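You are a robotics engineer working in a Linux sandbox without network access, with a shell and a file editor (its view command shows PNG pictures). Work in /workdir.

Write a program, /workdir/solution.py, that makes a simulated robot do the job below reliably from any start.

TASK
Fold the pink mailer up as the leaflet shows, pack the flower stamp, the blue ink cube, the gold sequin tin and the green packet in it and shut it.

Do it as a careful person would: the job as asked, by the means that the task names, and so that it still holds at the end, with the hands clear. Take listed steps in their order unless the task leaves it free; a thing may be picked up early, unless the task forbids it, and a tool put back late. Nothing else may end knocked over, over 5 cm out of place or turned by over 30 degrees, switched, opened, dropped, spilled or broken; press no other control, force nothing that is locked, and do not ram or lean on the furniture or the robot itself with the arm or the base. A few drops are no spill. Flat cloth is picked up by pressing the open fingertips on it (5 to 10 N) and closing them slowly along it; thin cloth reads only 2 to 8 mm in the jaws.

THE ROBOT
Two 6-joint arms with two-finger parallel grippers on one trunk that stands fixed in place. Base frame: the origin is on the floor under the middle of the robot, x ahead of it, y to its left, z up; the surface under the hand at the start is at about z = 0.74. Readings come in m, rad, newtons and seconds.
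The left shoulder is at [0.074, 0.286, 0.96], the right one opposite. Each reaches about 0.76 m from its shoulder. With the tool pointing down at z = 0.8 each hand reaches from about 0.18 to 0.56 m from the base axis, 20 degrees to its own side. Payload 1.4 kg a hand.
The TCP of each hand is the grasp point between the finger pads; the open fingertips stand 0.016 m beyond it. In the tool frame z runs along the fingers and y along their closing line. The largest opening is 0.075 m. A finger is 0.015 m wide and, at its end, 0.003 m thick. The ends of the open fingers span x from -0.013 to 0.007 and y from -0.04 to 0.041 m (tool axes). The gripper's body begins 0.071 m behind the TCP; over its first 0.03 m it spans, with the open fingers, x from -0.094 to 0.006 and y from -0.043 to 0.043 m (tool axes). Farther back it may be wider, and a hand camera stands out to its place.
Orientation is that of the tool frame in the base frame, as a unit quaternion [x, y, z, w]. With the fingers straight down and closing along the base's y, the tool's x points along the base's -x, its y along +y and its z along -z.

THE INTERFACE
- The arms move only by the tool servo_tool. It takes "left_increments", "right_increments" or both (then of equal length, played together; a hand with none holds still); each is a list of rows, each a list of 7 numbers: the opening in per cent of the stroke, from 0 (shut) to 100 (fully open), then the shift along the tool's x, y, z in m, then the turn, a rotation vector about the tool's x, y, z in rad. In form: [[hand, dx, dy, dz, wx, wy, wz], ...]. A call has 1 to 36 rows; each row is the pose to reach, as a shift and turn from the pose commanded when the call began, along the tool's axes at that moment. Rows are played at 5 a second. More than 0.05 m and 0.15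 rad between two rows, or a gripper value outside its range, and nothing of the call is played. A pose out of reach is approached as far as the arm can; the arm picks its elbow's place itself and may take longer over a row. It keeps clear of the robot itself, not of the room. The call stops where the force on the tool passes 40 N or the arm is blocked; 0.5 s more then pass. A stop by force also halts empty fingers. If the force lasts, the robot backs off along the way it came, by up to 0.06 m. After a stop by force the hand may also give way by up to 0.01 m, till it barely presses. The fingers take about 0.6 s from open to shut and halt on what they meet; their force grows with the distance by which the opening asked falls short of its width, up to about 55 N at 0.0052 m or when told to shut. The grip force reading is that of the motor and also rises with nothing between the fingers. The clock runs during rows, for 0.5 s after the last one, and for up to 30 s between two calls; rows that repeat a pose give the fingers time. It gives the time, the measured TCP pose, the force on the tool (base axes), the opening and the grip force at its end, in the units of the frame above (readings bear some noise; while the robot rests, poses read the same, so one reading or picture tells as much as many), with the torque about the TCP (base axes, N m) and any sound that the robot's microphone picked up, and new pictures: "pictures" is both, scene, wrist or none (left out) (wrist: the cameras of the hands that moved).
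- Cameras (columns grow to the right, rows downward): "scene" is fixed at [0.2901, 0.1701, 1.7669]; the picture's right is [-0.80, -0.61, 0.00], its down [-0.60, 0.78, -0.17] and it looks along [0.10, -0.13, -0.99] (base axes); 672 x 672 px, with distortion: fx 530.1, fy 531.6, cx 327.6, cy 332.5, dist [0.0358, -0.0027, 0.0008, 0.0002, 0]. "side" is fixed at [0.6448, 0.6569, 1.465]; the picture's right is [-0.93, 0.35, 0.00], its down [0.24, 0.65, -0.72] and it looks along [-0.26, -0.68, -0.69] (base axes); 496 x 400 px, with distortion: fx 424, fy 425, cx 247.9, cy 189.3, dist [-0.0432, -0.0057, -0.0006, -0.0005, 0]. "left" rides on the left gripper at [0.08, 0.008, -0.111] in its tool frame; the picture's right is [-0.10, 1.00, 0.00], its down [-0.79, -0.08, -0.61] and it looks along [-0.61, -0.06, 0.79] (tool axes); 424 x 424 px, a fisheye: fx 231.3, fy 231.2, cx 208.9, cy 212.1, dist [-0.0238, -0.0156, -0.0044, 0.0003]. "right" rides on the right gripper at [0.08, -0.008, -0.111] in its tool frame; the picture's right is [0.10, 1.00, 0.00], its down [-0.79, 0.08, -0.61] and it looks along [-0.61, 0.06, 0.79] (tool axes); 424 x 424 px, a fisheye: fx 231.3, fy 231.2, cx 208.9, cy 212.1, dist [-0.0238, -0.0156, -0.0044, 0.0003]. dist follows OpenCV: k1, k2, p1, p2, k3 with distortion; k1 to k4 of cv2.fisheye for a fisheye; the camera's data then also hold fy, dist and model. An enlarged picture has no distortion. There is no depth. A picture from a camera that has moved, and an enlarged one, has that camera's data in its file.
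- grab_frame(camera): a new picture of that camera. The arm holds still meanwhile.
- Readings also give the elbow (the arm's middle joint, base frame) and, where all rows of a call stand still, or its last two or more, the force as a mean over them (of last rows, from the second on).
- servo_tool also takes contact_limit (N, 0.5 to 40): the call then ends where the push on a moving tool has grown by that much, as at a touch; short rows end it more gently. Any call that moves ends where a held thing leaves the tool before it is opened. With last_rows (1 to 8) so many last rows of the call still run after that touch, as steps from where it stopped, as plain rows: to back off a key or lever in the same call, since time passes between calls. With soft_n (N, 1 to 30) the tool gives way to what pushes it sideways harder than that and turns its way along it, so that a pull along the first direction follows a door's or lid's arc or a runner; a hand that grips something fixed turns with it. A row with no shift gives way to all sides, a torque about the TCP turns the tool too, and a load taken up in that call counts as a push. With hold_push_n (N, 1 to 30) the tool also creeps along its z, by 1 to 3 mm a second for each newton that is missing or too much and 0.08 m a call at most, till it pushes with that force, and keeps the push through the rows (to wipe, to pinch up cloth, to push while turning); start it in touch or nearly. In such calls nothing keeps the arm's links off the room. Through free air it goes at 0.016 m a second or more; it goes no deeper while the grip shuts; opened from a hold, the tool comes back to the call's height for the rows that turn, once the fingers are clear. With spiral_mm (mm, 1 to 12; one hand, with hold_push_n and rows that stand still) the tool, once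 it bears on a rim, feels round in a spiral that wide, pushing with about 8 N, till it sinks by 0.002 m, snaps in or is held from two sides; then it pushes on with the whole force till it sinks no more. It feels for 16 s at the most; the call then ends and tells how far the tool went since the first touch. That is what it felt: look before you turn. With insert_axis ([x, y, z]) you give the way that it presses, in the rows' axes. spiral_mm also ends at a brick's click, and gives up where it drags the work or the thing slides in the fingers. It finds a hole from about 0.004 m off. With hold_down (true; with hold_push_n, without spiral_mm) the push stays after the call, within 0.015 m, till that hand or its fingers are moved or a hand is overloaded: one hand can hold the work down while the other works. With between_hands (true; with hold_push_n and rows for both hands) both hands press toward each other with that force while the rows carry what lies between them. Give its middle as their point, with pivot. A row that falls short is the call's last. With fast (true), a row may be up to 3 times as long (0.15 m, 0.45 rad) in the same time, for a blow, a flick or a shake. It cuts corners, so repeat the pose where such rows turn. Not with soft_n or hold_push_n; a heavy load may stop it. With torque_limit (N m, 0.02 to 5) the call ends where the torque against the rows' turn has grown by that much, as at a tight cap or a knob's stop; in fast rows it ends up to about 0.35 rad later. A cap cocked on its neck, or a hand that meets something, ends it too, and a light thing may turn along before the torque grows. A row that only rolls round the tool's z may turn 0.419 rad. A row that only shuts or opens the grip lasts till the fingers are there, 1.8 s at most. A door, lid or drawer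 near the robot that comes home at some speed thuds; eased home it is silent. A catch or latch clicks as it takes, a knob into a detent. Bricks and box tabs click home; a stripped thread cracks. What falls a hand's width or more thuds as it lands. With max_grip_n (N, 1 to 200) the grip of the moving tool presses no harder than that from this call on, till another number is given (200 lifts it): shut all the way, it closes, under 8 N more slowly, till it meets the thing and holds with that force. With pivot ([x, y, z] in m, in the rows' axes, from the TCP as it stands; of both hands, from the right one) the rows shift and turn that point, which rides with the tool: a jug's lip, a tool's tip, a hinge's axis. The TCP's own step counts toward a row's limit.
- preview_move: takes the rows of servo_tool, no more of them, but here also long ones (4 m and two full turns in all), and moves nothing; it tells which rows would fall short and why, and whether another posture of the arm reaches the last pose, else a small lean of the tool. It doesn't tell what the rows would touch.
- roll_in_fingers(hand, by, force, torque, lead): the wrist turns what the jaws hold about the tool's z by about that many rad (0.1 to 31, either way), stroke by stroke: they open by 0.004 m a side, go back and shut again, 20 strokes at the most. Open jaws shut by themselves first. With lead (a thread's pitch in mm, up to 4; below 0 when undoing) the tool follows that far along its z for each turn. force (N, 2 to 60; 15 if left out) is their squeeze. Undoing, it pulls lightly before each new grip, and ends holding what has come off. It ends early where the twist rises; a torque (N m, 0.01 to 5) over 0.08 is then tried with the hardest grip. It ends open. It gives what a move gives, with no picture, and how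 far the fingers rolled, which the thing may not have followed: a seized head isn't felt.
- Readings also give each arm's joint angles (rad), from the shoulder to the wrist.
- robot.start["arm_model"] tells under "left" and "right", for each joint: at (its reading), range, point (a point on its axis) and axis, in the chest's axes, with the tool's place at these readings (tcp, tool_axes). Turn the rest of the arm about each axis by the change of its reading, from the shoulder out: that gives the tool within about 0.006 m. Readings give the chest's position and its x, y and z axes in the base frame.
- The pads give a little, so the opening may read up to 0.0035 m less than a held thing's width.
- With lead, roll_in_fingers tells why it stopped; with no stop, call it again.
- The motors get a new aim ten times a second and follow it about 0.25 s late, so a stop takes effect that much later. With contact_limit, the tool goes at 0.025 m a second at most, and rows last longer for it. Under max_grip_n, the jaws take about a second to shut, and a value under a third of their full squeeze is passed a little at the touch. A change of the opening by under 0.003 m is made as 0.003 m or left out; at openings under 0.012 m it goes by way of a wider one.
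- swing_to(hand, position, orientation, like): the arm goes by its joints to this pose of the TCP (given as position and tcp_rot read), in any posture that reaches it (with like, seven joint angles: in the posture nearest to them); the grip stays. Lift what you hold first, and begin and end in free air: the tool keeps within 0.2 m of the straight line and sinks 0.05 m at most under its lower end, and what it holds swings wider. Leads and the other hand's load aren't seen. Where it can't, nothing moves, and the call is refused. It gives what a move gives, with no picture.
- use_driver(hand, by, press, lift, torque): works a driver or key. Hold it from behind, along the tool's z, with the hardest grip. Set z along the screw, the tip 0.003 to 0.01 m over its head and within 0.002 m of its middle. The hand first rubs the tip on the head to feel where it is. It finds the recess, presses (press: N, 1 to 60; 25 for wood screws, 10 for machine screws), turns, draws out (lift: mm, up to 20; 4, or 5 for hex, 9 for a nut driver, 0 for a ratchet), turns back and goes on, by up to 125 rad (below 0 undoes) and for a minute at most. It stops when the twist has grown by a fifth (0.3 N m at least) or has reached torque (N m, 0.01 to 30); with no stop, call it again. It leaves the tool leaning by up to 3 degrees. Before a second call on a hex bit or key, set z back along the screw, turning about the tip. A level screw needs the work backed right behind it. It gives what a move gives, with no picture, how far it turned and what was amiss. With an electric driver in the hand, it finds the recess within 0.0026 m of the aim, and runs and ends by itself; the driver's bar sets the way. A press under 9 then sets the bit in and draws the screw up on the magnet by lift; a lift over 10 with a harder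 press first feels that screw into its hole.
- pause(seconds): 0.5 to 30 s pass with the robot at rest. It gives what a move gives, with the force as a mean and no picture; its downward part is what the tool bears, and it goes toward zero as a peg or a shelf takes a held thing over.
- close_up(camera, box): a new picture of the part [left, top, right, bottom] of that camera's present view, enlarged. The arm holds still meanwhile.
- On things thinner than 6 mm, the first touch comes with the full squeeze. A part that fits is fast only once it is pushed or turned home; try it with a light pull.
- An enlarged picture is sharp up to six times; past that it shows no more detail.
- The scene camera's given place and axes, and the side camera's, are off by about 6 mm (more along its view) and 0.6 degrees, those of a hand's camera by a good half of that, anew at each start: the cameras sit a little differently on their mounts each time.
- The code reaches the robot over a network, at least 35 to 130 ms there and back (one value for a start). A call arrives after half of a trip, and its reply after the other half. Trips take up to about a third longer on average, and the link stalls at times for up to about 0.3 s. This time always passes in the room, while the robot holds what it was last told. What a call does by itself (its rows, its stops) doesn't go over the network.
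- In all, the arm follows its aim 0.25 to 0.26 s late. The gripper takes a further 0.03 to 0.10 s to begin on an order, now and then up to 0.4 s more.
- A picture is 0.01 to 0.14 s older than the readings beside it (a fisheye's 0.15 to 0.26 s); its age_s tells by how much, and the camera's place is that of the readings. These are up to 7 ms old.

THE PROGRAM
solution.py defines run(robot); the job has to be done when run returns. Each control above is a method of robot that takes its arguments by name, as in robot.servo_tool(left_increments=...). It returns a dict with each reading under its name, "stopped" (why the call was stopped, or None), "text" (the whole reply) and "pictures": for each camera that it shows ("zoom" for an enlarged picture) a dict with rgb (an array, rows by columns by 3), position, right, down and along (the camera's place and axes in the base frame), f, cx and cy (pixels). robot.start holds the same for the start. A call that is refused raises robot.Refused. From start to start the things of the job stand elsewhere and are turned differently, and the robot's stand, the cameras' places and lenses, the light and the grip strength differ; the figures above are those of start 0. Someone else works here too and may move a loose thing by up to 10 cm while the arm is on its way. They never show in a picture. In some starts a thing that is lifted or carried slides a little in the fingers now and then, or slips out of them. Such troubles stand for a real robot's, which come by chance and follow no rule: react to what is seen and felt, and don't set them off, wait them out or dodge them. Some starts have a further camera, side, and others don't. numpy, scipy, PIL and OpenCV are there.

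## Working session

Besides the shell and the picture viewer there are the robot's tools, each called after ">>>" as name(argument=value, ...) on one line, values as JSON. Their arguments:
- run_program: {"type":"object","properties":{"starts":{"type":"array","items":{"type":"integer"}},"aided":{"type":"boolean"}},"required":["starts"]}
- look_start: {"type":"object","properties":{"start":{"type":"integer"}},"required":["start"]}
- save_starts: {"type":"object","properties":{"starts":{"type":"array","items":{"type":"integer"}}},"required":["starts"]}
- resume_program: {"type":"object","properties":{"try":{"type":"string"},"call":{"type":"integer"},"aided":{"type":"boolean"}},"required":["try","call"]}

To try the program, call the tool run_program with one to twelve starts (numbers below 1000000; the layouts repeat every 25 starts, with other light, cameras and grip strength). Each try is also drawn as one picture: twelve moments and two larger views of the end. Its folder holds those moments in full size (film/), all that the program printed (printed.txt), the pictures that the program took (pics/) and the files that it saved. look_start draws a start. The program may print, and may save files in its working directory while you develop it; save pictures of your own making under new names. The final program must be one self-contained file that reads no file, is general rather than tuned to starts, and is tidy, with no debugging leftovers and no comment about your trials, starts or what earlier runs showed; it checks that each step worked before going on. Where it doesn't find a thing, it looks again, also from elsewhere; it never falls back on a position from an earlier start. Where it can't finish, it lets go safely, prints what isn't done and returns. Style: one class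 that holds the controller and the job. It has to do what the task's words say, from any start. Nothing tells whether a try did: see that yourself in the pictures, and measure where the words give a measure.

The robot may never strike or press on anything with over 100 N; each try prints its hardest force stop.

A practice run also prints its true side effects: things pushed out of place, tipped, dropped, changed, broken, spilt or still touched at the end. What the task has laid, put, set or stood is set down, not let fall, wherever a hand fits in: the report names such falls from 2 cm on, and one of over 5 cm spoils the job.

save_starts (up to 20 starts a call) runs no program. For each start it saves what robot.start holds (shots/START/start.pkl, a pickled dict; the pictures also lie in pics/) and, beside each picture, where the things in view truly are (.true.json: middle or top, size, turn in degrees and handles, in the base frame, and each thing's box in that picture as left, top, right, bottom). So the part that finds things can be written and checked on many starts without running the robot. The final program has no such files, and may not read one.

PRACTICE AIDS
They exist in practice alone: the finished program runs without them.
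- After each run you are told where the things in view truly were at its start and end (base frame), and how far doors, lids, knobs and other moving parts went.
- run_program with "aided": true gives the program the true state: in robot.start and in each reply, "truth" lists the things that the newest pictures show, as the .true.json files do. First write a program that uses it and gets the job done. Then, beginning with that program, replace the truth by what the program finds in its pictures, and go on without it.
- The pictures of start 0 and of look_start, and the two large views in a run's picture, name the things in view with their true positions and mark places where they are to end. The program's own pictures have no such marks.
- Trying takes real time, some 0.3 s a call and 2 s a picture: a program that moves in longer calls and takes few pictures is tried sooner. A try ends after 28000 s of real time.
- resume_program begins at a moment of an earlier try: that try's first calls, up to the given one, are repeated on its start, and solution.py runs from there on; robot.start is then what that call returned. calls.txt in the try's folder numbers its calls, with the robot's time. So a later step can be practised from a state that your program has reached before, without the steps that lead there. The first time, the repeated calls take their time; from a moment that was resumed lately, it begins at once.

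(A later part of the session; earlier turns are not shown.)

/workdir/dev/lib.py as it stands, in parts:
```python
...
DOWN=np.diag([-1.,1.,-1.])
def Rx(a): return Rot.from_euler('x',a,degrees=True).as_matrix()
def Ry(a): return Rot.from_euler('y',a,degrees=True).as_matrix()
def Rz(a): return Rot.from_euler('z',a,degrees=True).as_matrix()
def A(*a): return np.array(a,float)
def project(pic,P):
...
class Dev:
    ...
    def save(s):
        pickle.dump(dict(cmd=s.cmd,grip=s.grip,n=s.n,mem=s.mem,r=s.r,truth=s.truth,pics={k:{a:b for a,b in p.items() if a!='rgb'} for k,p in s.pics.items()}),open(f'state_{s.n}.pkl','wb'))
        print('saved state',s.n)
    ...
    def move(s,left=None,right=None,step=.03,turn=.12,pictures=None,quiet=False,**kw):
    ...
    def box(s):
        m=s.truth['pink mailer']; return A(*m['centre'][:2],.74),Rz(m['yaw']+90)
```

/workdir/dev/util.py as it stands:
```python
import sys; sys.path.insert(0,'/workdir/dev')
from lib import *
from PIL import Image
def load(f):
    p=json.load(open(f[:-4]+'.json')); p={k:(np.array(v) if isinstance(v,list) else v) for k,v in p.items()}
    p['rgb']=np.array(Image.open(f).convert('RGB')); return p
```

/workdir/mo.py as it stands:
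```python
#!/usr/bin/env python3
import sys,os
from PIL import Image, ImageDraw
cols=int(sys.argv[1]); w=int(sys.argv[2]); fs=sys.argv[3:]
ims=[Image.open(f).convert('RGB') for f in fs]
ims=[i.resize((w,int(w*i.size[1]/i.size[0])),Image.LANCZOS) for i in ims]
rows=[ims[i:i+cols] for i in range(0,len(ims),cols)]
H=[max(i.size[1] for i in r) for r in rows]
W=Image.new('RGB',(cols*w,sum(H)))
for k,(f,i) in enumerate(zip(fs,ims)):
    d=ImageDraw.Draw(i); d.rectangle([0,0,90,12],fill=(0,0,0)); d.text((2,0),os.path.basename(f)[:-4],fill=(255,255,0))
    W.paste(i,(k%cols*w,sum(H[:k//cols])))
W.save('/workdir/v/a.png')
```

```bash
cd /workdir; ./mo.py 4 450 runs/005_start9/pics/*_zoom.png; ls runs/005_start9/pics/*zoom.png
```

```text
runs/005_start9/pics/004_zoom.png
runs/005_start9/pics/006_zoom.png
runs/005_start9/pics/009_zoom.png
runs/005_start9/pics/011_zoom.png
runs/005_start9/pics/015_zoom.png
runs/005_start9/pics/018_zoom.png
runs/005_start9/pics/020_zoom.png
runs/005_start9/pics/023_zoom.png
runs/005_start9/pics/026_zoom.png
runs/005_start9/pics/028_zoom.png
```

View /workdir/v/a.png

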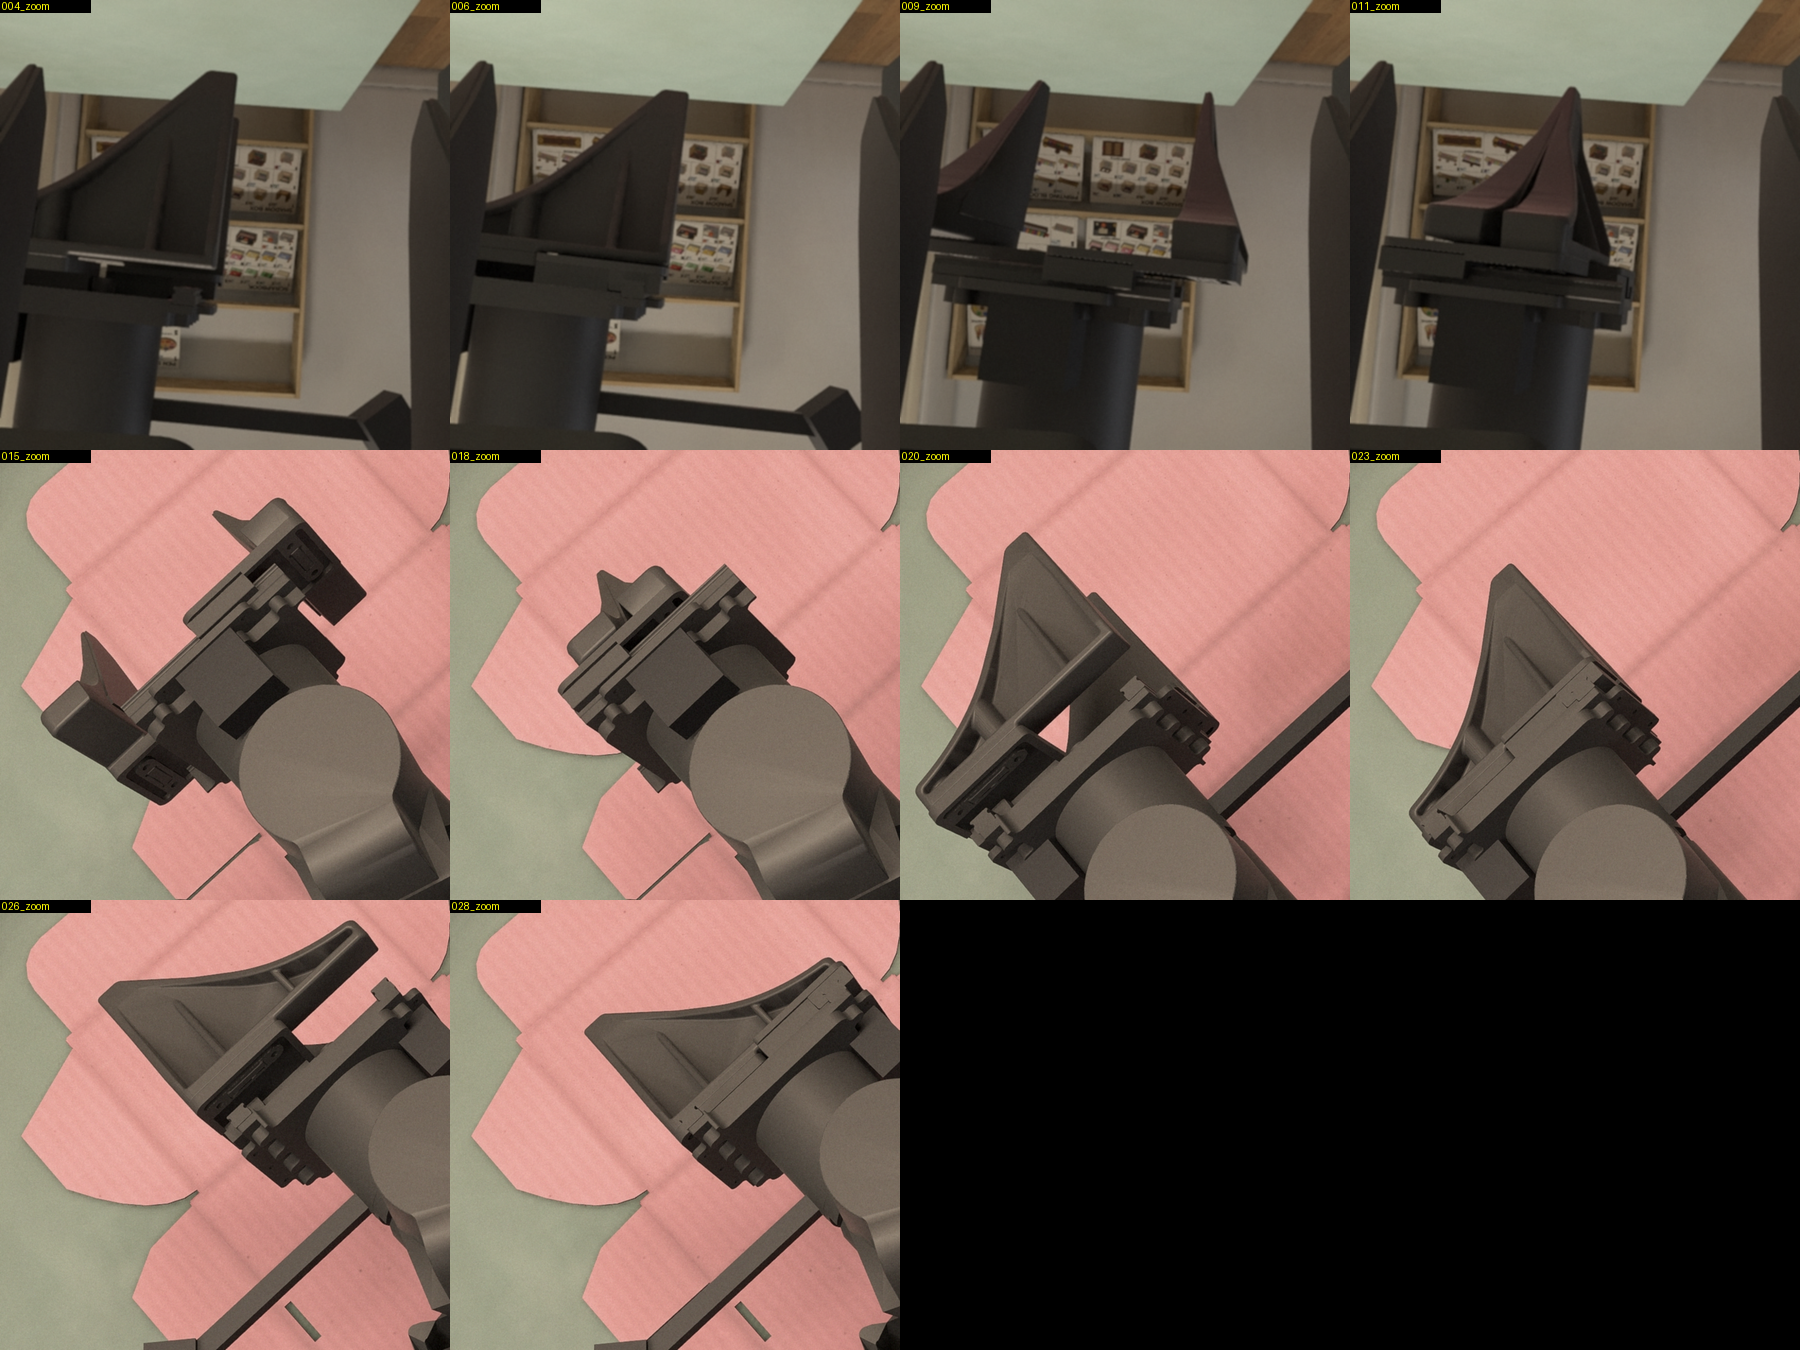

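```bash
cd /workdir; cat > /tmp/r.py <<'E'
import sys; sys.path.insert(0,'/workdir/dev')
from util import *
def rect(p,o,ex,ey,x0,x1,y0,y1,k):
    X,Y=np.meshgrid(np.arange(x0,x1,1/k),np.arange(y0,y1,1/k))
    P=o+X.reshape(-1,1)/1000*ex+Y.reshape(-1,1)/1000*ey
    uv=project(p,P).reshape(*X.shape,2).astype(np.float32)
    im=cv2.remap(p['rgb'],uv[...,0],uv[...,1],cv2.INTER_CUBIC)
    im=(255*(im/255.)**.6).astype(np.uint8)
    for x in range(x0,x1,10):
        cv2.line(im,(int((x-x0)*k),0),(int((x-x0)*k),im.shape[0]),(0,255,255) if x==0 else (0,120,160),1); cv2.putText(im,str(x),(int((x-x0)*k),10),0,.35,(255,255,0))
    for y in range(y0,y1,10):
        cv2.line(im,(0,int((y-y0)*k)),(im.shape[1],int((y-y0)*k)),(0,255,255) if y==0 else (0,120,160),1); cv2.putText(im,str(y),(0,int((y-y0)*k)),0,.35,(255,255,0))
    return im
R=Ry(-80)@Rz(-90)@DOWN
a=rect(load('runs/005_start9/pics/028_zoom.png'),A(.5008,.1995,.98),R[:,0],R[:,2],-110,40,-130,30,5)
R=Rz(-80)@DOWN
b=rect(load('runs/005_start9/pics/011_zoom.png'),A(.35,.1,.92)-R[:,0]*.0,R[:,1],R[:,2],-80,80,-130,30,5)
Image.fromarray(np.hstack([a,b])).save('v/a.png')
E
python3 /tmp/r.py
```

```text
(no output)
```

View /workdir/v/a.png

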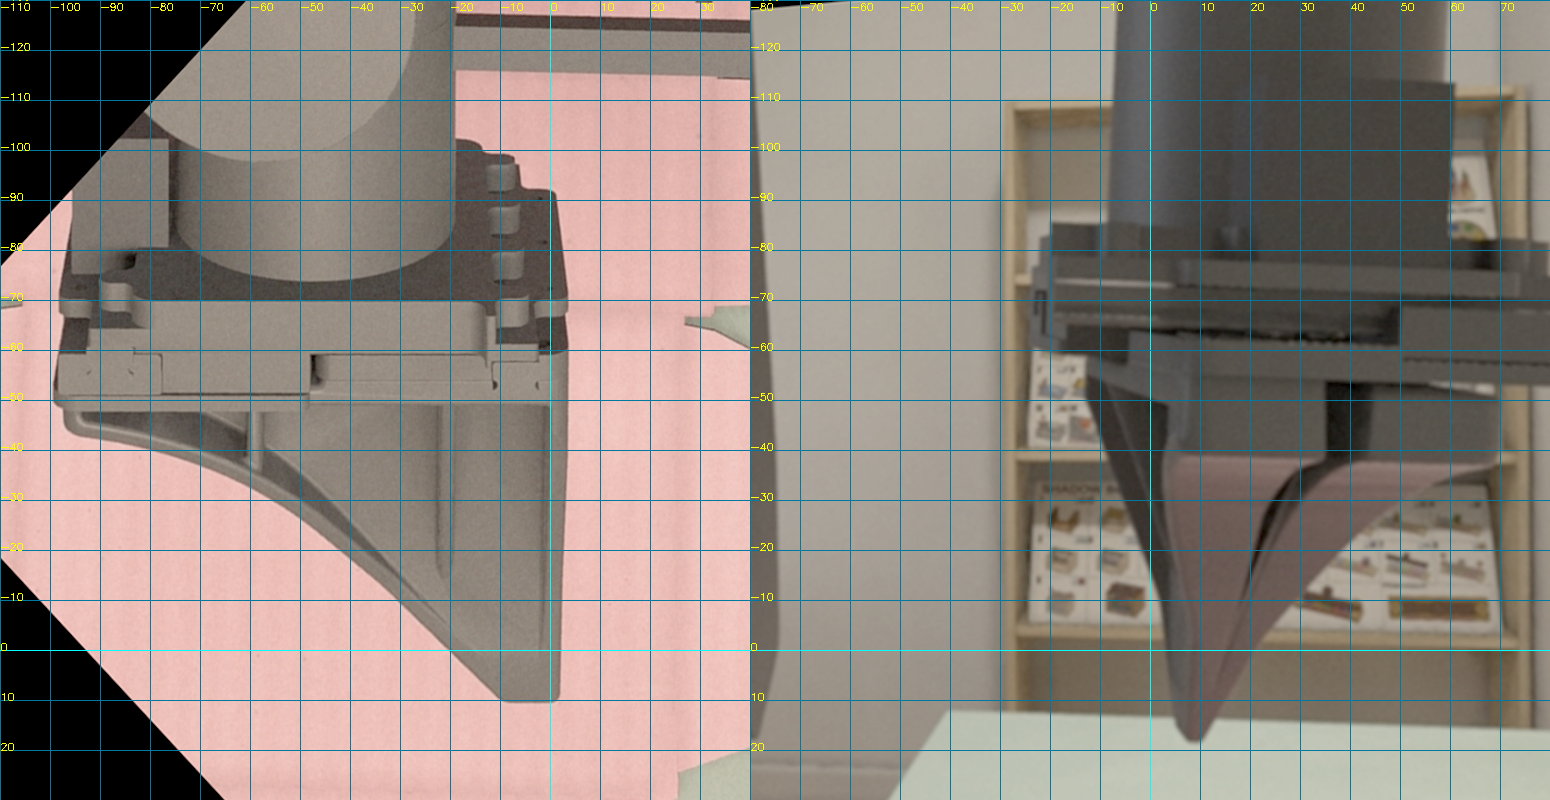

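```bash
cd /workdir/dev; cat > model.py <<'E'
def _mir(pts): return [(x,-y) for x,y in pts][::-1]
def _panels():
    ear=[(64.3,94.8),(122,94.8),(120,127),(106,152),(68,152),(64.3,148)]
    notch=[(-124.3+11*np.cos(a),11*np.sin(a)) for a in np.radians([90,60,30,0,-30,-60,-90])]
    corner=[(277.5+22*np.sin(a),60.2+22*np.cos(a)) for a in np.radians([90,67.5,45,22.5,0])]
    P={'base':(None,None,None,[(-61.5,-98.2),(61.5,-98.2),(61.5,98.2),(-61.5,98.2)]),
       'front':('base',(-61.5,0),(0,1),[(-61.5,-94.8),(-61.5,94.8),(-124.3,94.8)]+notch+[(-124.3,-94.8)]),
       'back':('base',(61.5,0),(0,-1),[(61.5,94.8),(61.5,-94.8),(124.7,-94.8),(124.7,94.8)]),
       'lid':('back',(124.7,0),(0,-1),[(124.7,87.4),(124.7,-87.4),(243.8,-87.4),(243.8,87.4)]),
       'tuck':('lid',(243.8,0),(0,-1),[(243.8,82.2),(243.8,-82.2)]+_mir(corner)+corner)}
    side={'fear':('front',94.8,[(-122,94.8),(-64.3,94.8),(-64.3,148),(-68,152),(-106,152),(-120,127)]),
          'bear':('back',94.8,ear),
          'outer':('base',98.2,[(-61.5,98.2),(61.5,98.2),(62.8,105),(62.8,161.3),(-62.8,161.3),(-62.8,105)]),
          'top':('outer',161.3,[(-58.7,161.3),(58.7,161.3),(58.4,168.1),(-58.4,168.1)]),
          'inner':('top',168.1,[(-58.4,168.1),(58.4,168.1),(55.8,228.5),(44.5,228.5),(42.5,231.5),(22.5,231.5),(20.5,228.5),(-20.5,228.5),(-22.5,231.5),(-42.5,231.5),(-44.5,228.5),(-55.8,228.5)]),
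          'wing':('lid',87.4,[(127,87.4),(236,87.4),(217.5,140.5),(177,140.5),(163,132.5),(151,124),(139,112.5),(132,104),(128,96)])}
    for s,t in((1,'L'),(-1,'R')):
        for n,(par,y,pts) in side.items():
            if s<0: pts=[(x,-y_) for x,y_ in [pts[1],pts[0]]+pts[:1:-1]]
            P[n+t]=(par+t if par in side else par,(0,s*y),(s,0),pts)
    return {n:(par,h and A(*h,1.5)/1000,ax and A(*ax,0),np.c_[np.array(pts,float),np.full(len(pts),1.5)]/1000) for n,(par,h,ax,pts) in P.items()}
PANELS=_panels()
SLOTS=[np.array([(x-12.5,y-2.2,1.5),(x-12.5,y+2.2,1.5),(x+12.5,y+2.2,1.5),(x+12.5,y-2.2,1.5)])/1000 for x in(-32.5,32.5) for y in(-91.4,91.4)]
TRUE={'front':'front wall','back':'back wall','lid':'lid','tuck':'tuck flap'}
for t,w in(('L','left'),('R','right')):
    TRUE.update({'fear'+t:w+' front ear','bear'+t:w+' back ear','outer'+t:w+' outer wall','top'+t:w+' wall top','inner'+t:w+' inner wall','wing'+t:w+' lid wing'})
def frames(ang):
    T={}
    for n,(par,h,ax,pts) in PANELS.items():
        if par is None: T[n]=(np.eye(3),np.zeros(3)); continue
        R=cv2.Rodrigues(ax*np.radians(ang.get(n,0.)))[0]; Rp,tp=T[par]
        T[n]=(Rp@R,Rp@(h-R@h)+tp)
    return T
def chroma(rgb):
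    f=cv2.GaussianBlur(rgb.astype(np.float32),(0,0),.7)
    return (f[...,0]+f[...,2]-2*f[...,1])/(f.sum(2)+40)
def flat_edges(step=.004):
    pts,nor=[],[]
    loops=[p[3] for p in PANELS.values()]+SLOTS
    for poly in loops:
        for a,b in zip(poly,np.roll(poly,-1,0)):
            L=np.linalg.norm(b-a); k=int(L/step)
            for t in (np.arange(k)+.5)/max(k,1):
                pts.append(a+(b-a)*t); nor.append(np.cross((b-a)/L,A(0,0,1)))
    pts,nor=np.array(pts),np.array(nor)
    def inside(q): 
        f=lambda poly: cv2.pointPolygonTest((poly[:,:2]*1000).astype(np.float32),(float(q[0]*1000),float(q[1]*1000)),False)>=0
        return any(f(p[3]) for p in PANELS.values()) and not any(f(s) for s in SLOTS)
    keep=np.array([not inside(p+n*.0012) and not inside(p+n*.0036) for p,n in zip(pts,nor)])
    return pts[keep],nor[keep]
FE,FN=flat_edges()
def moved(pic,x):
    R=Rot.from_rotvec(x[3:6]).as_matrix()
    return dict(pic,position=pic['position']+x[:3],right=R@pic['right'],down=R@pic['down'],along=R@pic['along'])
def fit_cam(pic,c,B,verbose=False):
    """camera pose correction from the flat blank at c,B"""
    ch=chroma(pic['rgb']); H,W=ch.shape; x=np.zeros(6)
    lum=cv2.GaussianBlur(pic['rgb'].astype(np.float32).sum(2),(0,0),.7)
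    P=FE@B.T+c; N=FN@B.T
    for it,rad in enumerate([30,30,20,20,12,12,6,6,3,3,3]):
        cam=moved(pic,x); view=P-cam['position']
        Q=P+np.sign((view*N).sum(1))[:,None]*A(0,0,.0015)
        uv=project(cam,Q); t=project(cam,Q+np.cross(A(0,0,1),N)*.001)-uv; n=np.c_[t[:,1],-t[:,0]]; n/=np.linalg.norm(n,axis=1)[:,None]
        n*=np.sign(((project(cam,Q+N*.001)-uv)*n).sum(1))[:,None]
        s=np.arange(-rad-2,rad+2.01,.5); g=(uv[:,None]+s[None,:,None]*n[:,None]).astype(np.float32)
        v=cv2.remap(ch,g[...,0],g[...,1],cv2.INTER_LINEAR,borderValue=np.nan); l=cv2.remap(lum,g[...,0],g[...,1],cv2.INTER_LINEAR)
        d=np.nan_to_num(v[:,:-4]-v[:,4:]); s2=s[2:-2]; d[(l[:,4:]<.4*l[:,:-4])]=0
        j=np.clip((d*np.exp(-.5*(s2/rad/1.5)**2)).argmax(1),1,len(s2)-2); i=np.arange(len(j)); a,b,e=d[i,j-1],d[i,j],d[i,j+1]
        off=s2[j]+.5*np.clip(.5*(a-e)/np.minimum(a-2*b+e,-1e-9),-1,1); ok=(b>.05)&(view@cam['along']>.02)
        J=np.stack([((project(moved(pic,x+dx),Q)-uv)*n).sum(1)/1e-4 for dx in np.eye(6)*1e-4],1)
        dx=np.zeros(6); pr=np.diag(1/A(.02,.02,.02,.08,.08,.08)**2)
        for _ in range(5):
            sg=max(.4,rad/4); w=ok/(1+((off-J@dx)/sg)**2)/sg**2
            dx=np.linalg.solve(J.T@(J*w[:,None])+pr,J.T@(w*off)-pr@x)
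        x+=dx
    res=(off-J@dx)[ok]
    return x,ok.sum(),np.median(abs(res))
def draw(pic,c,B,ang={},k=2):
    im=cv2.resize(pic['rgb'],None,fx=k,fy=k,interpolation=cv2.INTER_CUBIC); T=frames(ang)
    for n,poly in [(n,p[3]) for n,p in PANELS.items()]+[('base',s) for s in SLOTS]:
        R,t=T[n]; q=np.concatenate([np.linspace(a,b,8) for a,b in zip(poly,np.roll(poly,-1,0))])
        uv=(project(pic,(q@R.T+t)@B.T+c)+.5)*k-.5
        cv2.polylines(im,[np.round(np.clip(uv,-5e3,5e3)*16).astype(np.int32)],True,(0,0,255),1,cv2.LINE_AA,4)
    return im
E
cat > util.py <<'E'
exec(open('/workdir/dev/lib.py').read()); exec(open('/workdir/dev/model.py').read())
from PIL import Image
import glob
def load(f):
    p=json.load(open(f[:-4]+'.json')); p={k:(np.array(v) if isinstance(v,list) else v) for k,v in p.items()}
    p['rgb']=np.array(Image.open(f).convert('RGB')); return p
def show(ims,cols,f='/workdir/v/a.png'):
    h=max(i.shape[0] for i in ims); w=max(i.shape[1] for i in ims); W=np.zeros((h*((len(ims)-1)//cols+1),w*cols,3),np.uint8)
    for k,i in enumerate(ims): W[k//cols*h:k//cols*h+i.shape[0],k%cols*w:k%cols*w+i.shape[1]]=i
    Image.fromarray(W).save(f)
E
cat > ../mk.sh <<'E'
#!/bin/bash
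cat /workdir/dev/lib.py /workdir/dev/model.py "$@" > /workdir/solution.py
E
cat > /tmp/r.py <<'E'
exec(open('/workdir/dev/util.py').read())
c=A(.374,.173,.74); B=Rz(-2); ims=[]
for f in sorted(glob.glob('runs/004_start9/pics/*left.png'))+['runs/004_start9/pics/001_scene.png','runs/004_start9/pics/002_zoom.png']:
    p=load(f); t=time.time(); x,n,r=fit_cam(p,c,B); print(f,np.round(x[:3]*1000,1),np.round(np.degrees(x[3:]),2),n,r,time.time()-t)
    ims.append(cv2.resize(draw(moved(p,x),c,B),(600,600),interpolation=cv2.INTER_AREA))
show(ims[2:],3)
E
cd ..; python3 /tmp/r.py
```

```text
runs/004_start9/pics/000_left.png [4.4 4.5 2.5] [2.34 2.47 1.5 ] 350 0.15891764347192203 0.03023386001586914
runs/004_start9/pics/001_left.png [ 12.7 -11.8   3.7] [-3.67  1.5   1.15] 226 0.10616127570709058 0.026798248291015625
runs/004_start9/pics/008_left.png [ 8.8 -1.8  1.5] [0.03 3.32 1.46] 330 0.14399436876564004 0.02816009521484375
runs/004_start9/pics/011_left.png [2.  3.1 5.7] [0.55 3.41 1.66] 362 0.16962849330471713 0.02754974365234375
runs/004_start9/pics/015_left.png [1.9 2.8 5.8] [0.55 3.42 1.64] 373 0.16680881648425452 0.02501511573791504
runs/004_start9/pics/018_left.png [ 4.2 -2.6  4.6] [0.47 3.65 1.01] 324 0.17801577628733387 0.028144121170043945
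runs/004_start9/pics/001_scene.png [12.3 -4.  -6. ] [ 0.9   0.12 -0.31] 411 0.20007519677208033 0.04600930213928223
runs/004_start9/pics/002_zoom.png [10.7 -2.  -4.9] [ 0.79  0.01 -0.3 ] 458 0.2579946926745037 0.037370920181274414
```

View /workdir/v/a.png

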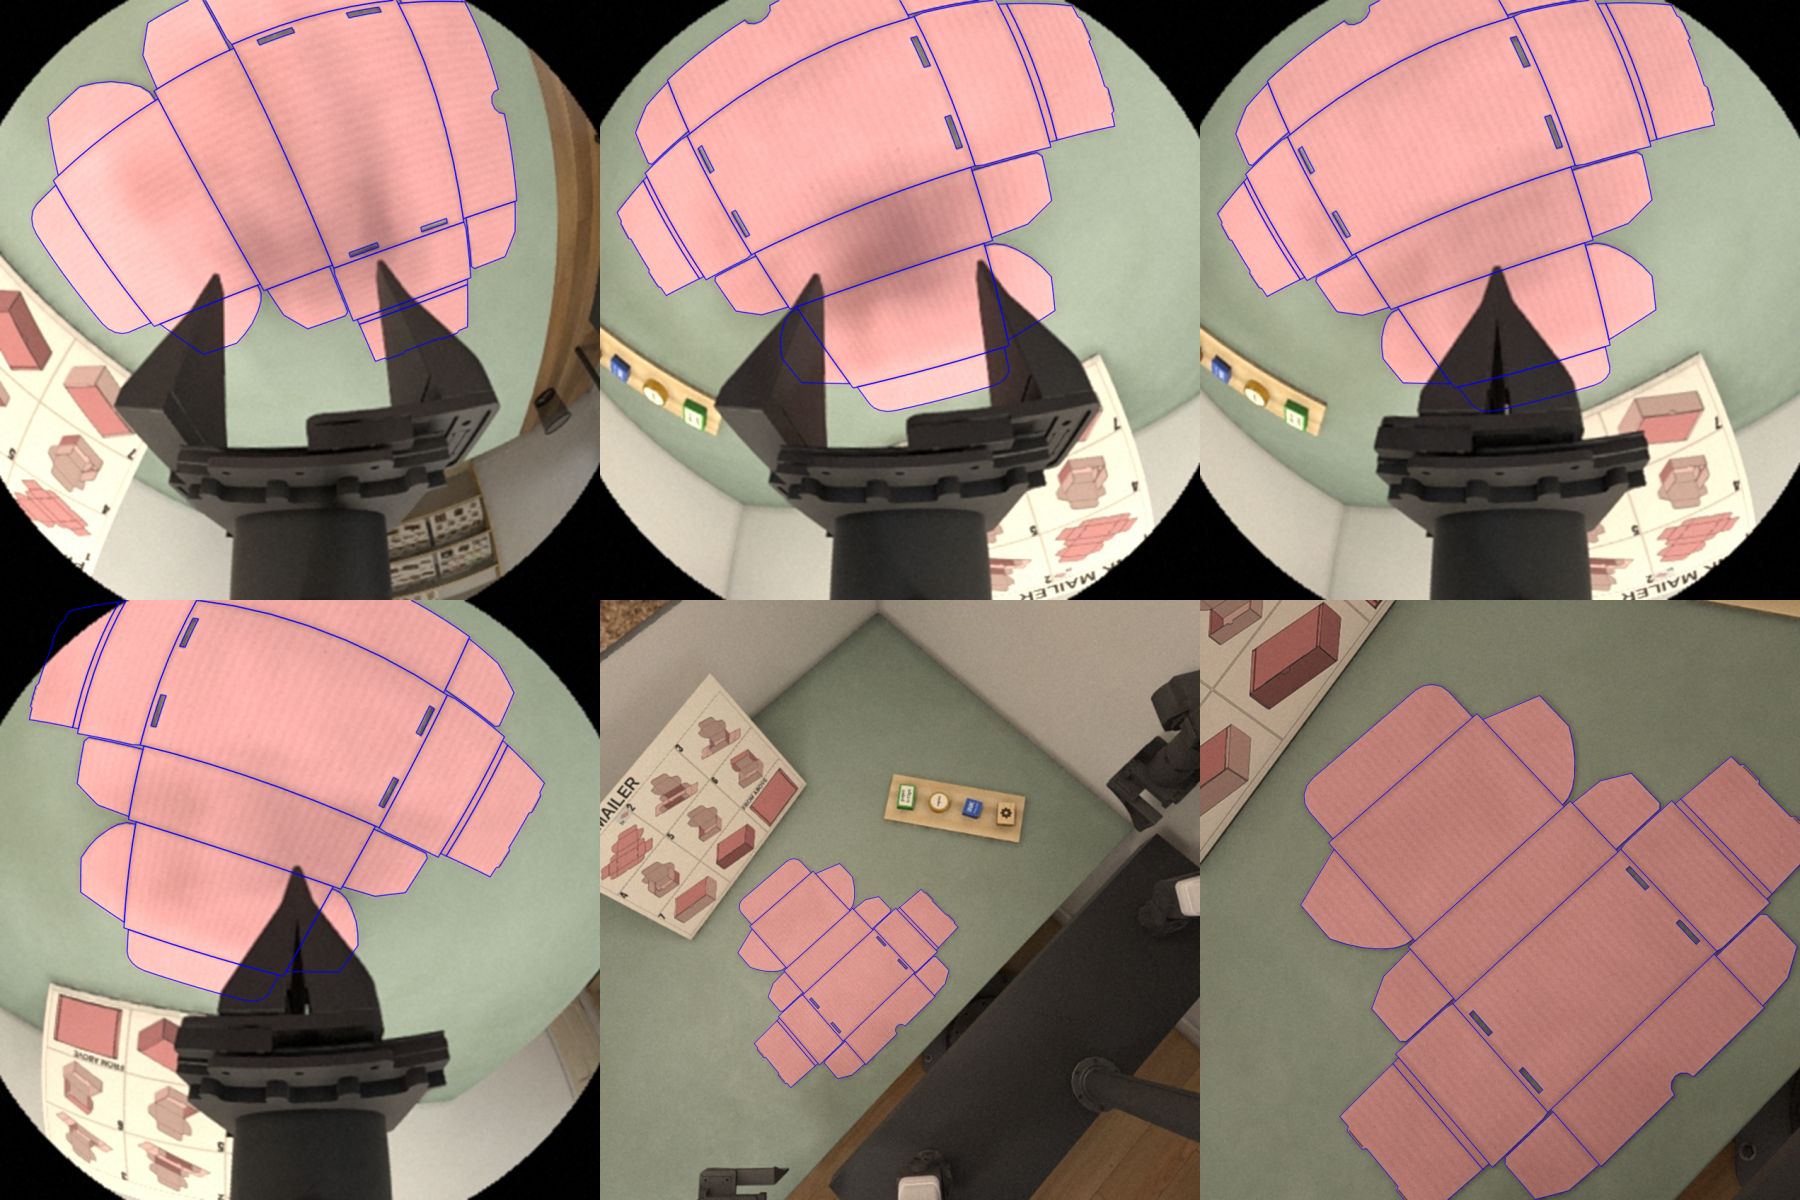

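```bash
cd /workdir; cat > dev/e3.py <<'E'
def run(robot):
    d=Dev(robot); c,B=d.box(); data=[]
    park={'left':(A(.2,.48,.95),Rz(45)@DOWN),'right':(A(.25,-.35,.95),DOWN)}
    d.move(left=[park['left']],right=[park['right']])
    rng=np.random.default_rng(1)
    for h in('left','right'):
        az=-15 if h=='left' else 45
        for i in range(22):
            p=c+B@A(rng.uniform(-.05,.15),rng.uniform(-.15,.15) if h=='left' else rng.uniform(-.2,.05),rng.uniform(.07,.14))
            sh=A(.06,.3 if h=='left' else -.3); az=np.degrees(np.arctan2(*(p[:2]-sh)[::-1]))
            R=Rz(az)@Rx(rng.uniform(-35,35))@Ry(rng.uniform(-40,10))@Rz(rng.uniform(-80,80))@DOWN
            g=100 if i%2 else 0
            d.move(**{h:[(p,R,g),(None,),(None,)]},pictures='wrist')
            data.append((h,{k:v for k,v in d.last.items() if k not in('pictures','truth')},d.pics[h]))
        d.move(**{h:[park[h]]})
    pickle.dump((c,B,robot.start['arm_model'],data),open('cal.pkl','wb'))
E
./mk.sh dev/e3.py
```

```text
(no output)
```

>>> run_program(starts=[9,12], aided=true)

```text
start 9: the program ran to its end; ended at 127 s after 47 calls; force stops 0; side effects: none; picture: runs/006_start9/film.png
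truly, at the start (base frame, m): pink mailer middle [0.374, 0.173, 0.741], turned -92.0 degrees; flower stamp middle [0.409, -0.306, 0.757], turned -50.0 degrees; pink mailer inside top [0.378, 0.173, 0.743], turned -92.0 degrees; blue ink cube middle [0.469, -0.265, 0.757], turned -64.0 degrees; gold sequin tin middle [0.531, -0.223, 0.757], turned -56.0 degrees; green packet middle [0.591, -0.183, 0.757], turned -52.0 degrees; pink mailer right front ear middle [0.279, 0.054, 0.741], turned to -0.0 degrees (shut 90.0, open 0.0); pink mailer front wall middle [0.282, 0.176, 0.741], turned to 0.0 degrees (shut 90.0, open 0.0); pink mailer right outer wall middle [0.37, 0.043, 0.741], turned to 0.0 degrees (shut 90.0, open 0.0); pink mailer right wall top middle [0.369, 0.008, 0.741], turned to 0.0 degrees (shut 90.0, open 0.0); pink mailer right inner wall middle [0.368, -0.026, 0.741], turned to 0.0 degrees (shut 90.0, open 0.0); pink mailer right back ear middle [0.462, 0.048, 0.741], turned to 0.0 degrees (shut 90.0, open 0.0); pink mailer left front ear middle [0.286, 0.298, 0.741], turned to -0.0 degrees (shut 90.0, open 0.0); pink mailer back wall middle [0.468, 0.17, 0.741], turned to -0.0 degrees (shut 90.0, open 0.0); pink mailer left outer wall middle [0.378, 0.303, 0.741], turned to 0.0 degrees (shut 90.0, open 0.0); swap goods board middle [0.5, -0.244, 0.744], turned -56.0 degrees
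truly, at the end (base frame, m): pink mailer middle [0.353, 0.155, 0.742], turned -89.0 degrees; flower stamp middle [0.409, -0.306, 0.757], turned -50.0 degrees; pink mailer inside top [0.357, 0.155, 0.743], turned -89.0 degrees; blue ink cube middle [0.469, -0.265, 0.757], turned -64.0 degrees; gold sequin tin middle [0.531, -0.223, 0.757], turned -56.0 degrees; green packet middle [0.591, -0.183, 0.757], turned -52.0 degrees; swap goods board middle [0.5, -0.244, 0.744], turned -56.0 degrees; pink mailer right inner wall middle [0.356, -0.044, 0.742], turned to 0.0 degrees (shut 90.0, open 0.0); pink mailer right wall top middle [0.355, -0.01, 0.742], turned to 0.0 degrees (shut 90.0, open 0.0); pink mailer right back ear middle [0.446, 0.034, 0.742], turned to 0.1 degrees (shut 90.0, open 0.0); pink mailer right outer wall middle [0.355, 0.025, 0.742], turned to 0.1 degrees (shut 90.0, open 0.0); pink mailer right lid wing middle [0.54, 0.048, 0.742], turned to 0.1 degrees (shut 90.0, open 0.0); pink mailer right front ear middle [0.263, 0.032, 0.742], turned to 0.1 degrees (shut 90.0, open 0.0); pink mailer left inner wall middle [0.35, 0.354, 0.742], turned to -0.0 degrees (shut 90.0, open 0.0); pink mailer left front ear middle [0.259, 0.276, 0.742], turned to 0.2 degrees (shut 90.0, open 0.0); pink mailer left wall top middle [0.35, 0.32, 0.742], turned to -0.0 degrees (shut 90.0, open 0.0)
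truly, parts that move: pink mailer right front ear turns from 90 (shut) to 0 (open) degrees: -0 at the start, -0 to 0.1 on the way, 0.1 at the end; pink mailer front wall turns from 90 (shut) to 0 (open) degrees: 0 at the start, 0 to 0 on the way, -0 at the end; pink mailer right outer wall turns from 90 (shut) to 0 (open) degrees: 0 at the start, 0 to 0.1 on the way, 0.1 at the end; pink mailer right wall top turns from 90 (shut) to 0 (open) degrees: 0 at the start, 0 to 0 on the way, 0 at the end; pink mailer right inner wall turns from 90 (shut) to 0 (open) degrees: 0 at the start, 0 to 0 on the way, 0 at the end; pink mailer right back ear turns from 90 (shut) to 0 (open) degrees: 0 at the start, 0 to 0.1 on the way, 0.1 at the end; pink mailer left front ear turns from 90 (shut) to 0 (open) degrees: -0 at the start, -0 to 0.2 on the way, 0.2 at the end; pink mailer back wall turns from 90 (shut) to 0 (open) degrees: -0 at the start, -0 to -0 on the way, -0 at the end
-0.36]
#34 t=92.8 right p=[0.3795 0.0685 0.8749] err=[-139.5   35.1    5.5] rot=[-14.8 -19.4  20.2] F=[-0.5 -0.4 -0.2] gap=0.0083 gf=0.1 q=[ 0.99  1.24  0.34  1.52  1.86 -0.37]
#35 t=95.2 right p=[0.2637 0.1239 0.7613] err=[-132.5  -38.5  -50.6] rot=[-17.7 -23.   20.1] F=[-1.7 -1.5 12.8] gap=0.0 gf=42.9 q=[ 1.31  0.91  1.5   0.42  2.1  -0.12]
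STOPPED stopped in row 5 (right hand): the arm was blocked (arm near the robot's body); the commanded pose is now the measured one
#36 t=96.6 right p=[0.2478 0.0554 0.7837] err=[0. 0. 0.] rot=[0. 0. 0.] F=[ 0.4 -1.3  0.1] gap=0.0749 gf=0.0 q=[ 1.31  0.81  1.61  0.65  2.11 -0.15]
#37 t=98.4 right p=[0.3627 0.0953 0.8115] err=[-132.9  -56.5  -40.6] rot=[-12.1  -3.2  37.7] F=[ 0.9  1.4 -1. ] gap=0.0369 gf=0.0 q=[1.03 1.37 0.31 1.42 1.99 0.23]
#38 t=101.1 right p=[0.2262 0.061  0.7982] err=[-114.3 -153.9  -49.6] rot=[-13.8  -6.9  27.8] F=[-1.7 -0.8  0.4] gap=0.0684 gf=0.1 q=[ 1.14  0.79  1.45  0.92  1.42 -0.68]
#39 t=103.9 right p=[ 0.2975 -0.1115  0.8583] err=[ -28.  -132.8    1.1] rot=[-13.9  -7.   27.5] F=[0.6 0.5 0.1] gap=0.0 gf=42.9 q=[ 0.74 -0.12  2.53  0.33  1.44 -1.89]
#40 t=108.9 right p=[ 0.2912 -0.0358  0.8041] err=[ -61.2 -137.1  -16. ] rot=[-13.7  -7.   28. ] F=[0.3 0.2 0.3] gap=0.0749 gf=0.0 q=[0.7  0.49 1.97 0.5  1.34 0.35]
#41 t=113.8 right p=[ 0.3052 -0.1175  0.8252] err=[ -22.6 -135.7    1.8] rot=[-13.8  -6.5  27.7] F=[ 0.3 -0.5 -0.5] gap=0.0 gf=42.8 q=[ 0.81  0.12  2.41  0.4   1.63 -1.85]
#42 t=117.2 right p=[0.3611 0.013  0.8302] err=[-153.6 -154.2  -26.8] rot=[ -4.6 -15.9  89.7] F=[-2.2 -2.   0.2] gap=0.0452 gf=0.0 q=[ 0.89  1.23  0.57  1.54  1.75 -0.13]
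#43 t=120.0 right p=[ 0.4745 -0.1557  0.795 ] err=[ 130.7 -219.8  -21.6] rot=[ -5.1 -16.1  89.2] F=[-2.3 -0.2  1.1] gap=0.0 gf=42.7 q=[ 0.3   0.92  1.23  1.12  1.21 -1.57]
#44 t=122.2 right p=[ 0.5226 -0.1292  0.853 ] err=[ 147.1 -126.5   -8.9] rot=[ -3.3 -18.2  93.1] F=[-0.3  0.5  0.6] gap=0.0749 gf=0.0 q=[ 0.36  1.25  0.34  1.51  1.42 -0.73]
#45 t=124.3 right p=[ 0.3861 -0.0962  0.7815] err=[ -22.8 -239.3  -39.4] rot=[ -3.2 -17.2  92.7] F=[ 1.4 -0.3 -0.3] gap=0.0 gf=43.0 q=[ 0.36  0.77  1.64  0.81  0.88 -1.18]
#46 t=126.3 right p=[ 0.4426 -0.1349  0.8071] err=[  78.7 -211.9  -35.3] rot=[ -0.4 -22.5  93.8] F=[-3.4 -0.5  0. ] gap=0.0749 gf=0.1 q=[ 0.39  1.2   0.71  1.53  1.33 -0.82]
#47 t=127.1 right p=[ 0.449  -0.1377  0.8099] err=[ 199.   212.3 -140.1] rot=[17.5 13.5 66.8] F=[-3.2 -1.5  0.1] gap=0.0749 gf=0.1 q=[ 0.38  1.2   0.68  1.54  1.34 -0.83]

start 12: the program ran to its end; ended at 134 s after 47 calls; force stops 2, the hardest at 54 N; side effects: swap board was pushed out of place; swap box right side is still touched; swap box right roll is still touched; picture: runs/006_start12/film.png
truly, at the start (base frame, m): pink mailer middle [0.445, 0.045, 0.741], turned -89.0 degrees; flower stamp middle [0.395, -0.292, 0.757], turned -95.0 degrees; pink mailer inside top [0.449, 0.045, 0.743], turned -89.0 degrees; blue ink cube middle [0.467, -0.305, 0.757], turned -109.0 degrees; gold sequin tin middle [0.54, -0.319, 0.757], turned -101.0 degrees; green packet middle [0.611, -0.332, 0.757], turned -97.0 degrees; pink mailer front wall middle [0.353, 0.043, 0.741], turned to 0.0 degrees (shut 90.0, open 0.0); pink mailer right front ear middle [0.357, -0.08, 0.741], turned to -0.0 degrees (shut 90.0, open 0.0); pink mailer left front ear middle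 [0.351, 0.165, 0.741], turned to -0.0 degrees (shut 90.0, open 0.0); pink mailer right outer wall middle [0.449, -0.085, 0.741], turned to 0.0 degrees (shut 90.0, open 0.0); pink mailer left outer wall middle [0.442, 0.175, 0.741], turned to 0.0 degrees (shut 90.0, open 0.0); swap goods board middle [0.503, -0.312, 0.744], turned -101.0 degrees; pink mailer right inner wall middle [0.45, -0.154, 0.741], turned to 0.0 degrees (shut 90.0, open 0.0); pink mailer right wall top middle [0.449, -0.12, 0.741], turned to 0.0 degrees (shut 90.0, open 0.0); pink mailer left wall top middle [0.441, 0.21, 0.741], turned to 0.0 degrees (shut 90.0, open 0.0); pink mailer left inner wall middle [0.441, 0.244, 0.741], turned to 0.0 degrees (shut 90.0, open 0.0)
truly, at the end (base frame, m): pink mailer middle [0.474, -0.112, 0.742], turned -69.0 degrees; flower stamp middle [0.405, -0.407, 0.757], turned -80.0 degrees; pink mailer inside top [0.477, -0.11, 0.743], turned -69.0 degrees; blue ink cube middle [0.476, -0.397, 0.757], turned -95.0 degrees; gold sequin tin middle [0.551, -0.394, 0.757], turned -86.0 degrees; green packet middle [0.624, -0.389, 0.757], turned -81.0 degrees; pink mailer right front ear middle [0.433, -0.259, 0.742], turned to 0.4 degrees (shut 90.0, open 0.0); pink mailer right wall top middle [0.534, -0.265, 0.741], turned to 0.5 degrees (shut 90.0, open 0.0); pink mailer right outer wall middle [0.521, -0.233, 0.741], turned to -0.1 degrees (shut 90.0, open 0.0); pink mailer right inner wall middle [0.546, -0.297, 0.742], turned to 1.2 degrees (shut 90.0, open 0.0); swap goods board middle [0.516, -0.403, 0.744], turned -85.0 degrees; pink mailer front wall middle [0.387, -0.146, 0.742], turned to 0.1 degrees (shut 90.0, open 0.0); pink mailer right back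 ear middle [0.604, -0.193, 0.742], turned to 0.2 degrees (shut 90.0, open 0.0); pink mailer back wall middle [0.56, -0.078, 0.742], turned to -0.1 degrees (shut 90.0, open 0.0); pink mailer right lid wing middle [0.687, -0.147, 0.742], turned to 0.3 degrees (shut 90.0, open 0.0); pink mailer left front ear middle [0.344, -0.031, 0.742], turned to 0.1 degrees (shut 90.0, open 0.0)
truly, parts that move: pink mailer front wall turns from 90 (shut) to 0 (open) degrees: 0 at the start, 0 to 0.7 on the way, 0.1 at the end; pink mailer right front ear turns from 90 (shut) to 0 (open) degrees: -0 at the start, -0 to 0.5 on the way, 0.4 at the end; pink mailer left front ear turns from 90 (shut) to 0 (open) degrees: -0 at the start, -0 to 0.4 on the way, 0.1 at the end; pink mailer right outer wall turns from 90 (shut) to 0 (open) degrees: 0 at the start, -0.1 to 0.4 on the way, -0.1 at the end; pink mailer left outer wall turns from 90 (shut) to 0 (open) degrees: 0 at the start, 0 to 0.4 on the way, 0.2 at the end; pink mailer right inner wall turns from 90 (shut) to 0 (open) degrees: 0 at the start, -0.1 to 1.2 on the way, 1.2 at the end; pink mailer right wall top turns from 90 (shut) to 0 (open) degrees: 0 at the start, -0.1 to 0.5 on the way, 0.5 at the end; pink mailer left wall top turns from 90 (shut) to 0 (open) degrees: 0 at the start, 0 to 0 on the way, -0 at the end
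1 0.9  0.97 0.83 0.95 0.05]
#34 t=94.8 right p=[0.4832 0.0454 0.9119] err=[-113.9  132.2   42.5] rot=[29.5 -2.3 -0.8] F=[-0.8 -0.1  0.5] gap=0.0151 gf=0.1 q=[ 0.53  1.2   0.3   1.29  1.03 -0.11]
#35 t=97.2 right p=[0.3533 0.1808 0.9115] err=[-114.4  145.2   99.6] rot=[29.2 -2.  -0.5] F=[ 0.7  0.3 -0.3] gap=0.0 gf=42.4 q=[0.97 0.64 1.42 0.3  1.52 0.45]
#36 t=99.2 right p=[0.3091 0.0469 0.8776] err=[-113.9  146.7   28.3] rot=[29.1 -2.3 -0.7] F=[ 1.2  1.2 -0.4] gap=0.075 gf=0.0 q=[0.87 0.47 1.66 0.63 1.41 0.14]
#37 t=101.0 right p=[0.4116 0.123  0.9309] err=[-155.9   92.8   78.8] rot=[28.7 -2.6 14.9] F=[-0.6 -0.2  0.5] gap=0.0185 gf=0.0 q=[0.8  1.13 0.3  1.34 1.47 0.71]
#38 t=104.4 right p=[0.2444 0.1337 0.9332] err=[-164.9   48.6   85.4] rot=[28.1 -2.6 14.7] F=[0.8 0.6 0. ] gap=0.075 gf=0.1 q=[ 0.98  0.39  1.72  0.35  0.96 -0.21]
#39 t=107.0 right p=[ 0.2893 -0.0365  0.8524] err=[-115.2   72.5   -4.8] rot=[28.7 -2.3 14.9] F=[-0.3  0.4  0.6] gap=0.0 gf=45.7 q=[ 0.8   0.02  2.78 -0.61  1.25 -0.94]
#40 t=111.7 right p=[0.2891 0.0556 0.8594] err=[-138.    83.3   39.3] rot=[28.3 -2.3 14.8] F=[ 0.2 -0.3  0.4] gap=0.075 gf=0.0 q=[ 0.67  0.44  2.32 -0.46  0.91  1.19]
#41 t=116.5 right p=[ 0.291  -0.0211  0.8206] err=[-115.9   90.9   -2.8] rot=[28.5 -2.2 14.7] F=[ 0.6 -0.2 -0.2] gap=0.0 gf=45.1 q=[ 0.83  0.18  2.53 -0.26  1.23 -1.03]
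#42 t=120.3 right p=[0.3852 0.0891 0.9065] err=[-200.6   42.5   49.5] rot=[ 29.4 -27.1  52.2] F=[-0.7  0.  -1.6] gap=0.0546 gf=0.0 q=[0.67 1.21 0.34 1.46 1.01 0.36]
#43 t=123.1 right p=[ 0.3951 -0.0398  0.7654] err=[-25.4  25.6 -51.2] rot=[ 31.4 -24.8  49.1] F=[ 4.8 -2.1 21.9] gap=0.0 gf=40.6 q=[ 0.33  0.8   2.08 -0.41  0.56 -0.14]
#44 t=125.7 right p=[ 0.4599 -0.0809  0.7972] err=[  4.2  49.5 -64.7] rot=[ 29.9 -26.9  52.1] F=[-2.5  0.4  0.2] gap=0.0748 gf=0.2 q=[0.21 0.9  1.51 0.48 0.74 0.22]
#45 t=128.0 right p=[0.3571 0.0331 0.8134] err=[-124.3   16.2   -7.5] rot=[ 29.5 -26.5  52. ] F=[ 0.9 -0.2  0.7] gap=0.0 gf=45.7 q=[ 0.52  0.81  2.31 -1.23  0.74  0.64]
#46 t=130.4 right p=[ 0.3895 -0.0395  0.7901] err=[-50.5  11.9 -52.3] rot=[ 29.6 -26.6  51.8] F=[ 0.9 -0.3  0. ] gap=0.075 gf=0.1 q=[0.3  1.02 1.48 0.66 0.46 0.01]
STOPPED stopped in row 13 (right hand): the force on the tool passed its limit at 43 N (the readings are from after the stop); the commanded pose is now the measured one
#47 t=133.8 right p=[ 0.471  -0.2806  0.7823] err=[0. 0. 0.] rot=[0. 0. 0.] F=[-2.4  2.4  4.3] gap=0.0714 gf=0.1 q=[-0.27  1.15  1.17  1.22  0.48 -1.09]
```

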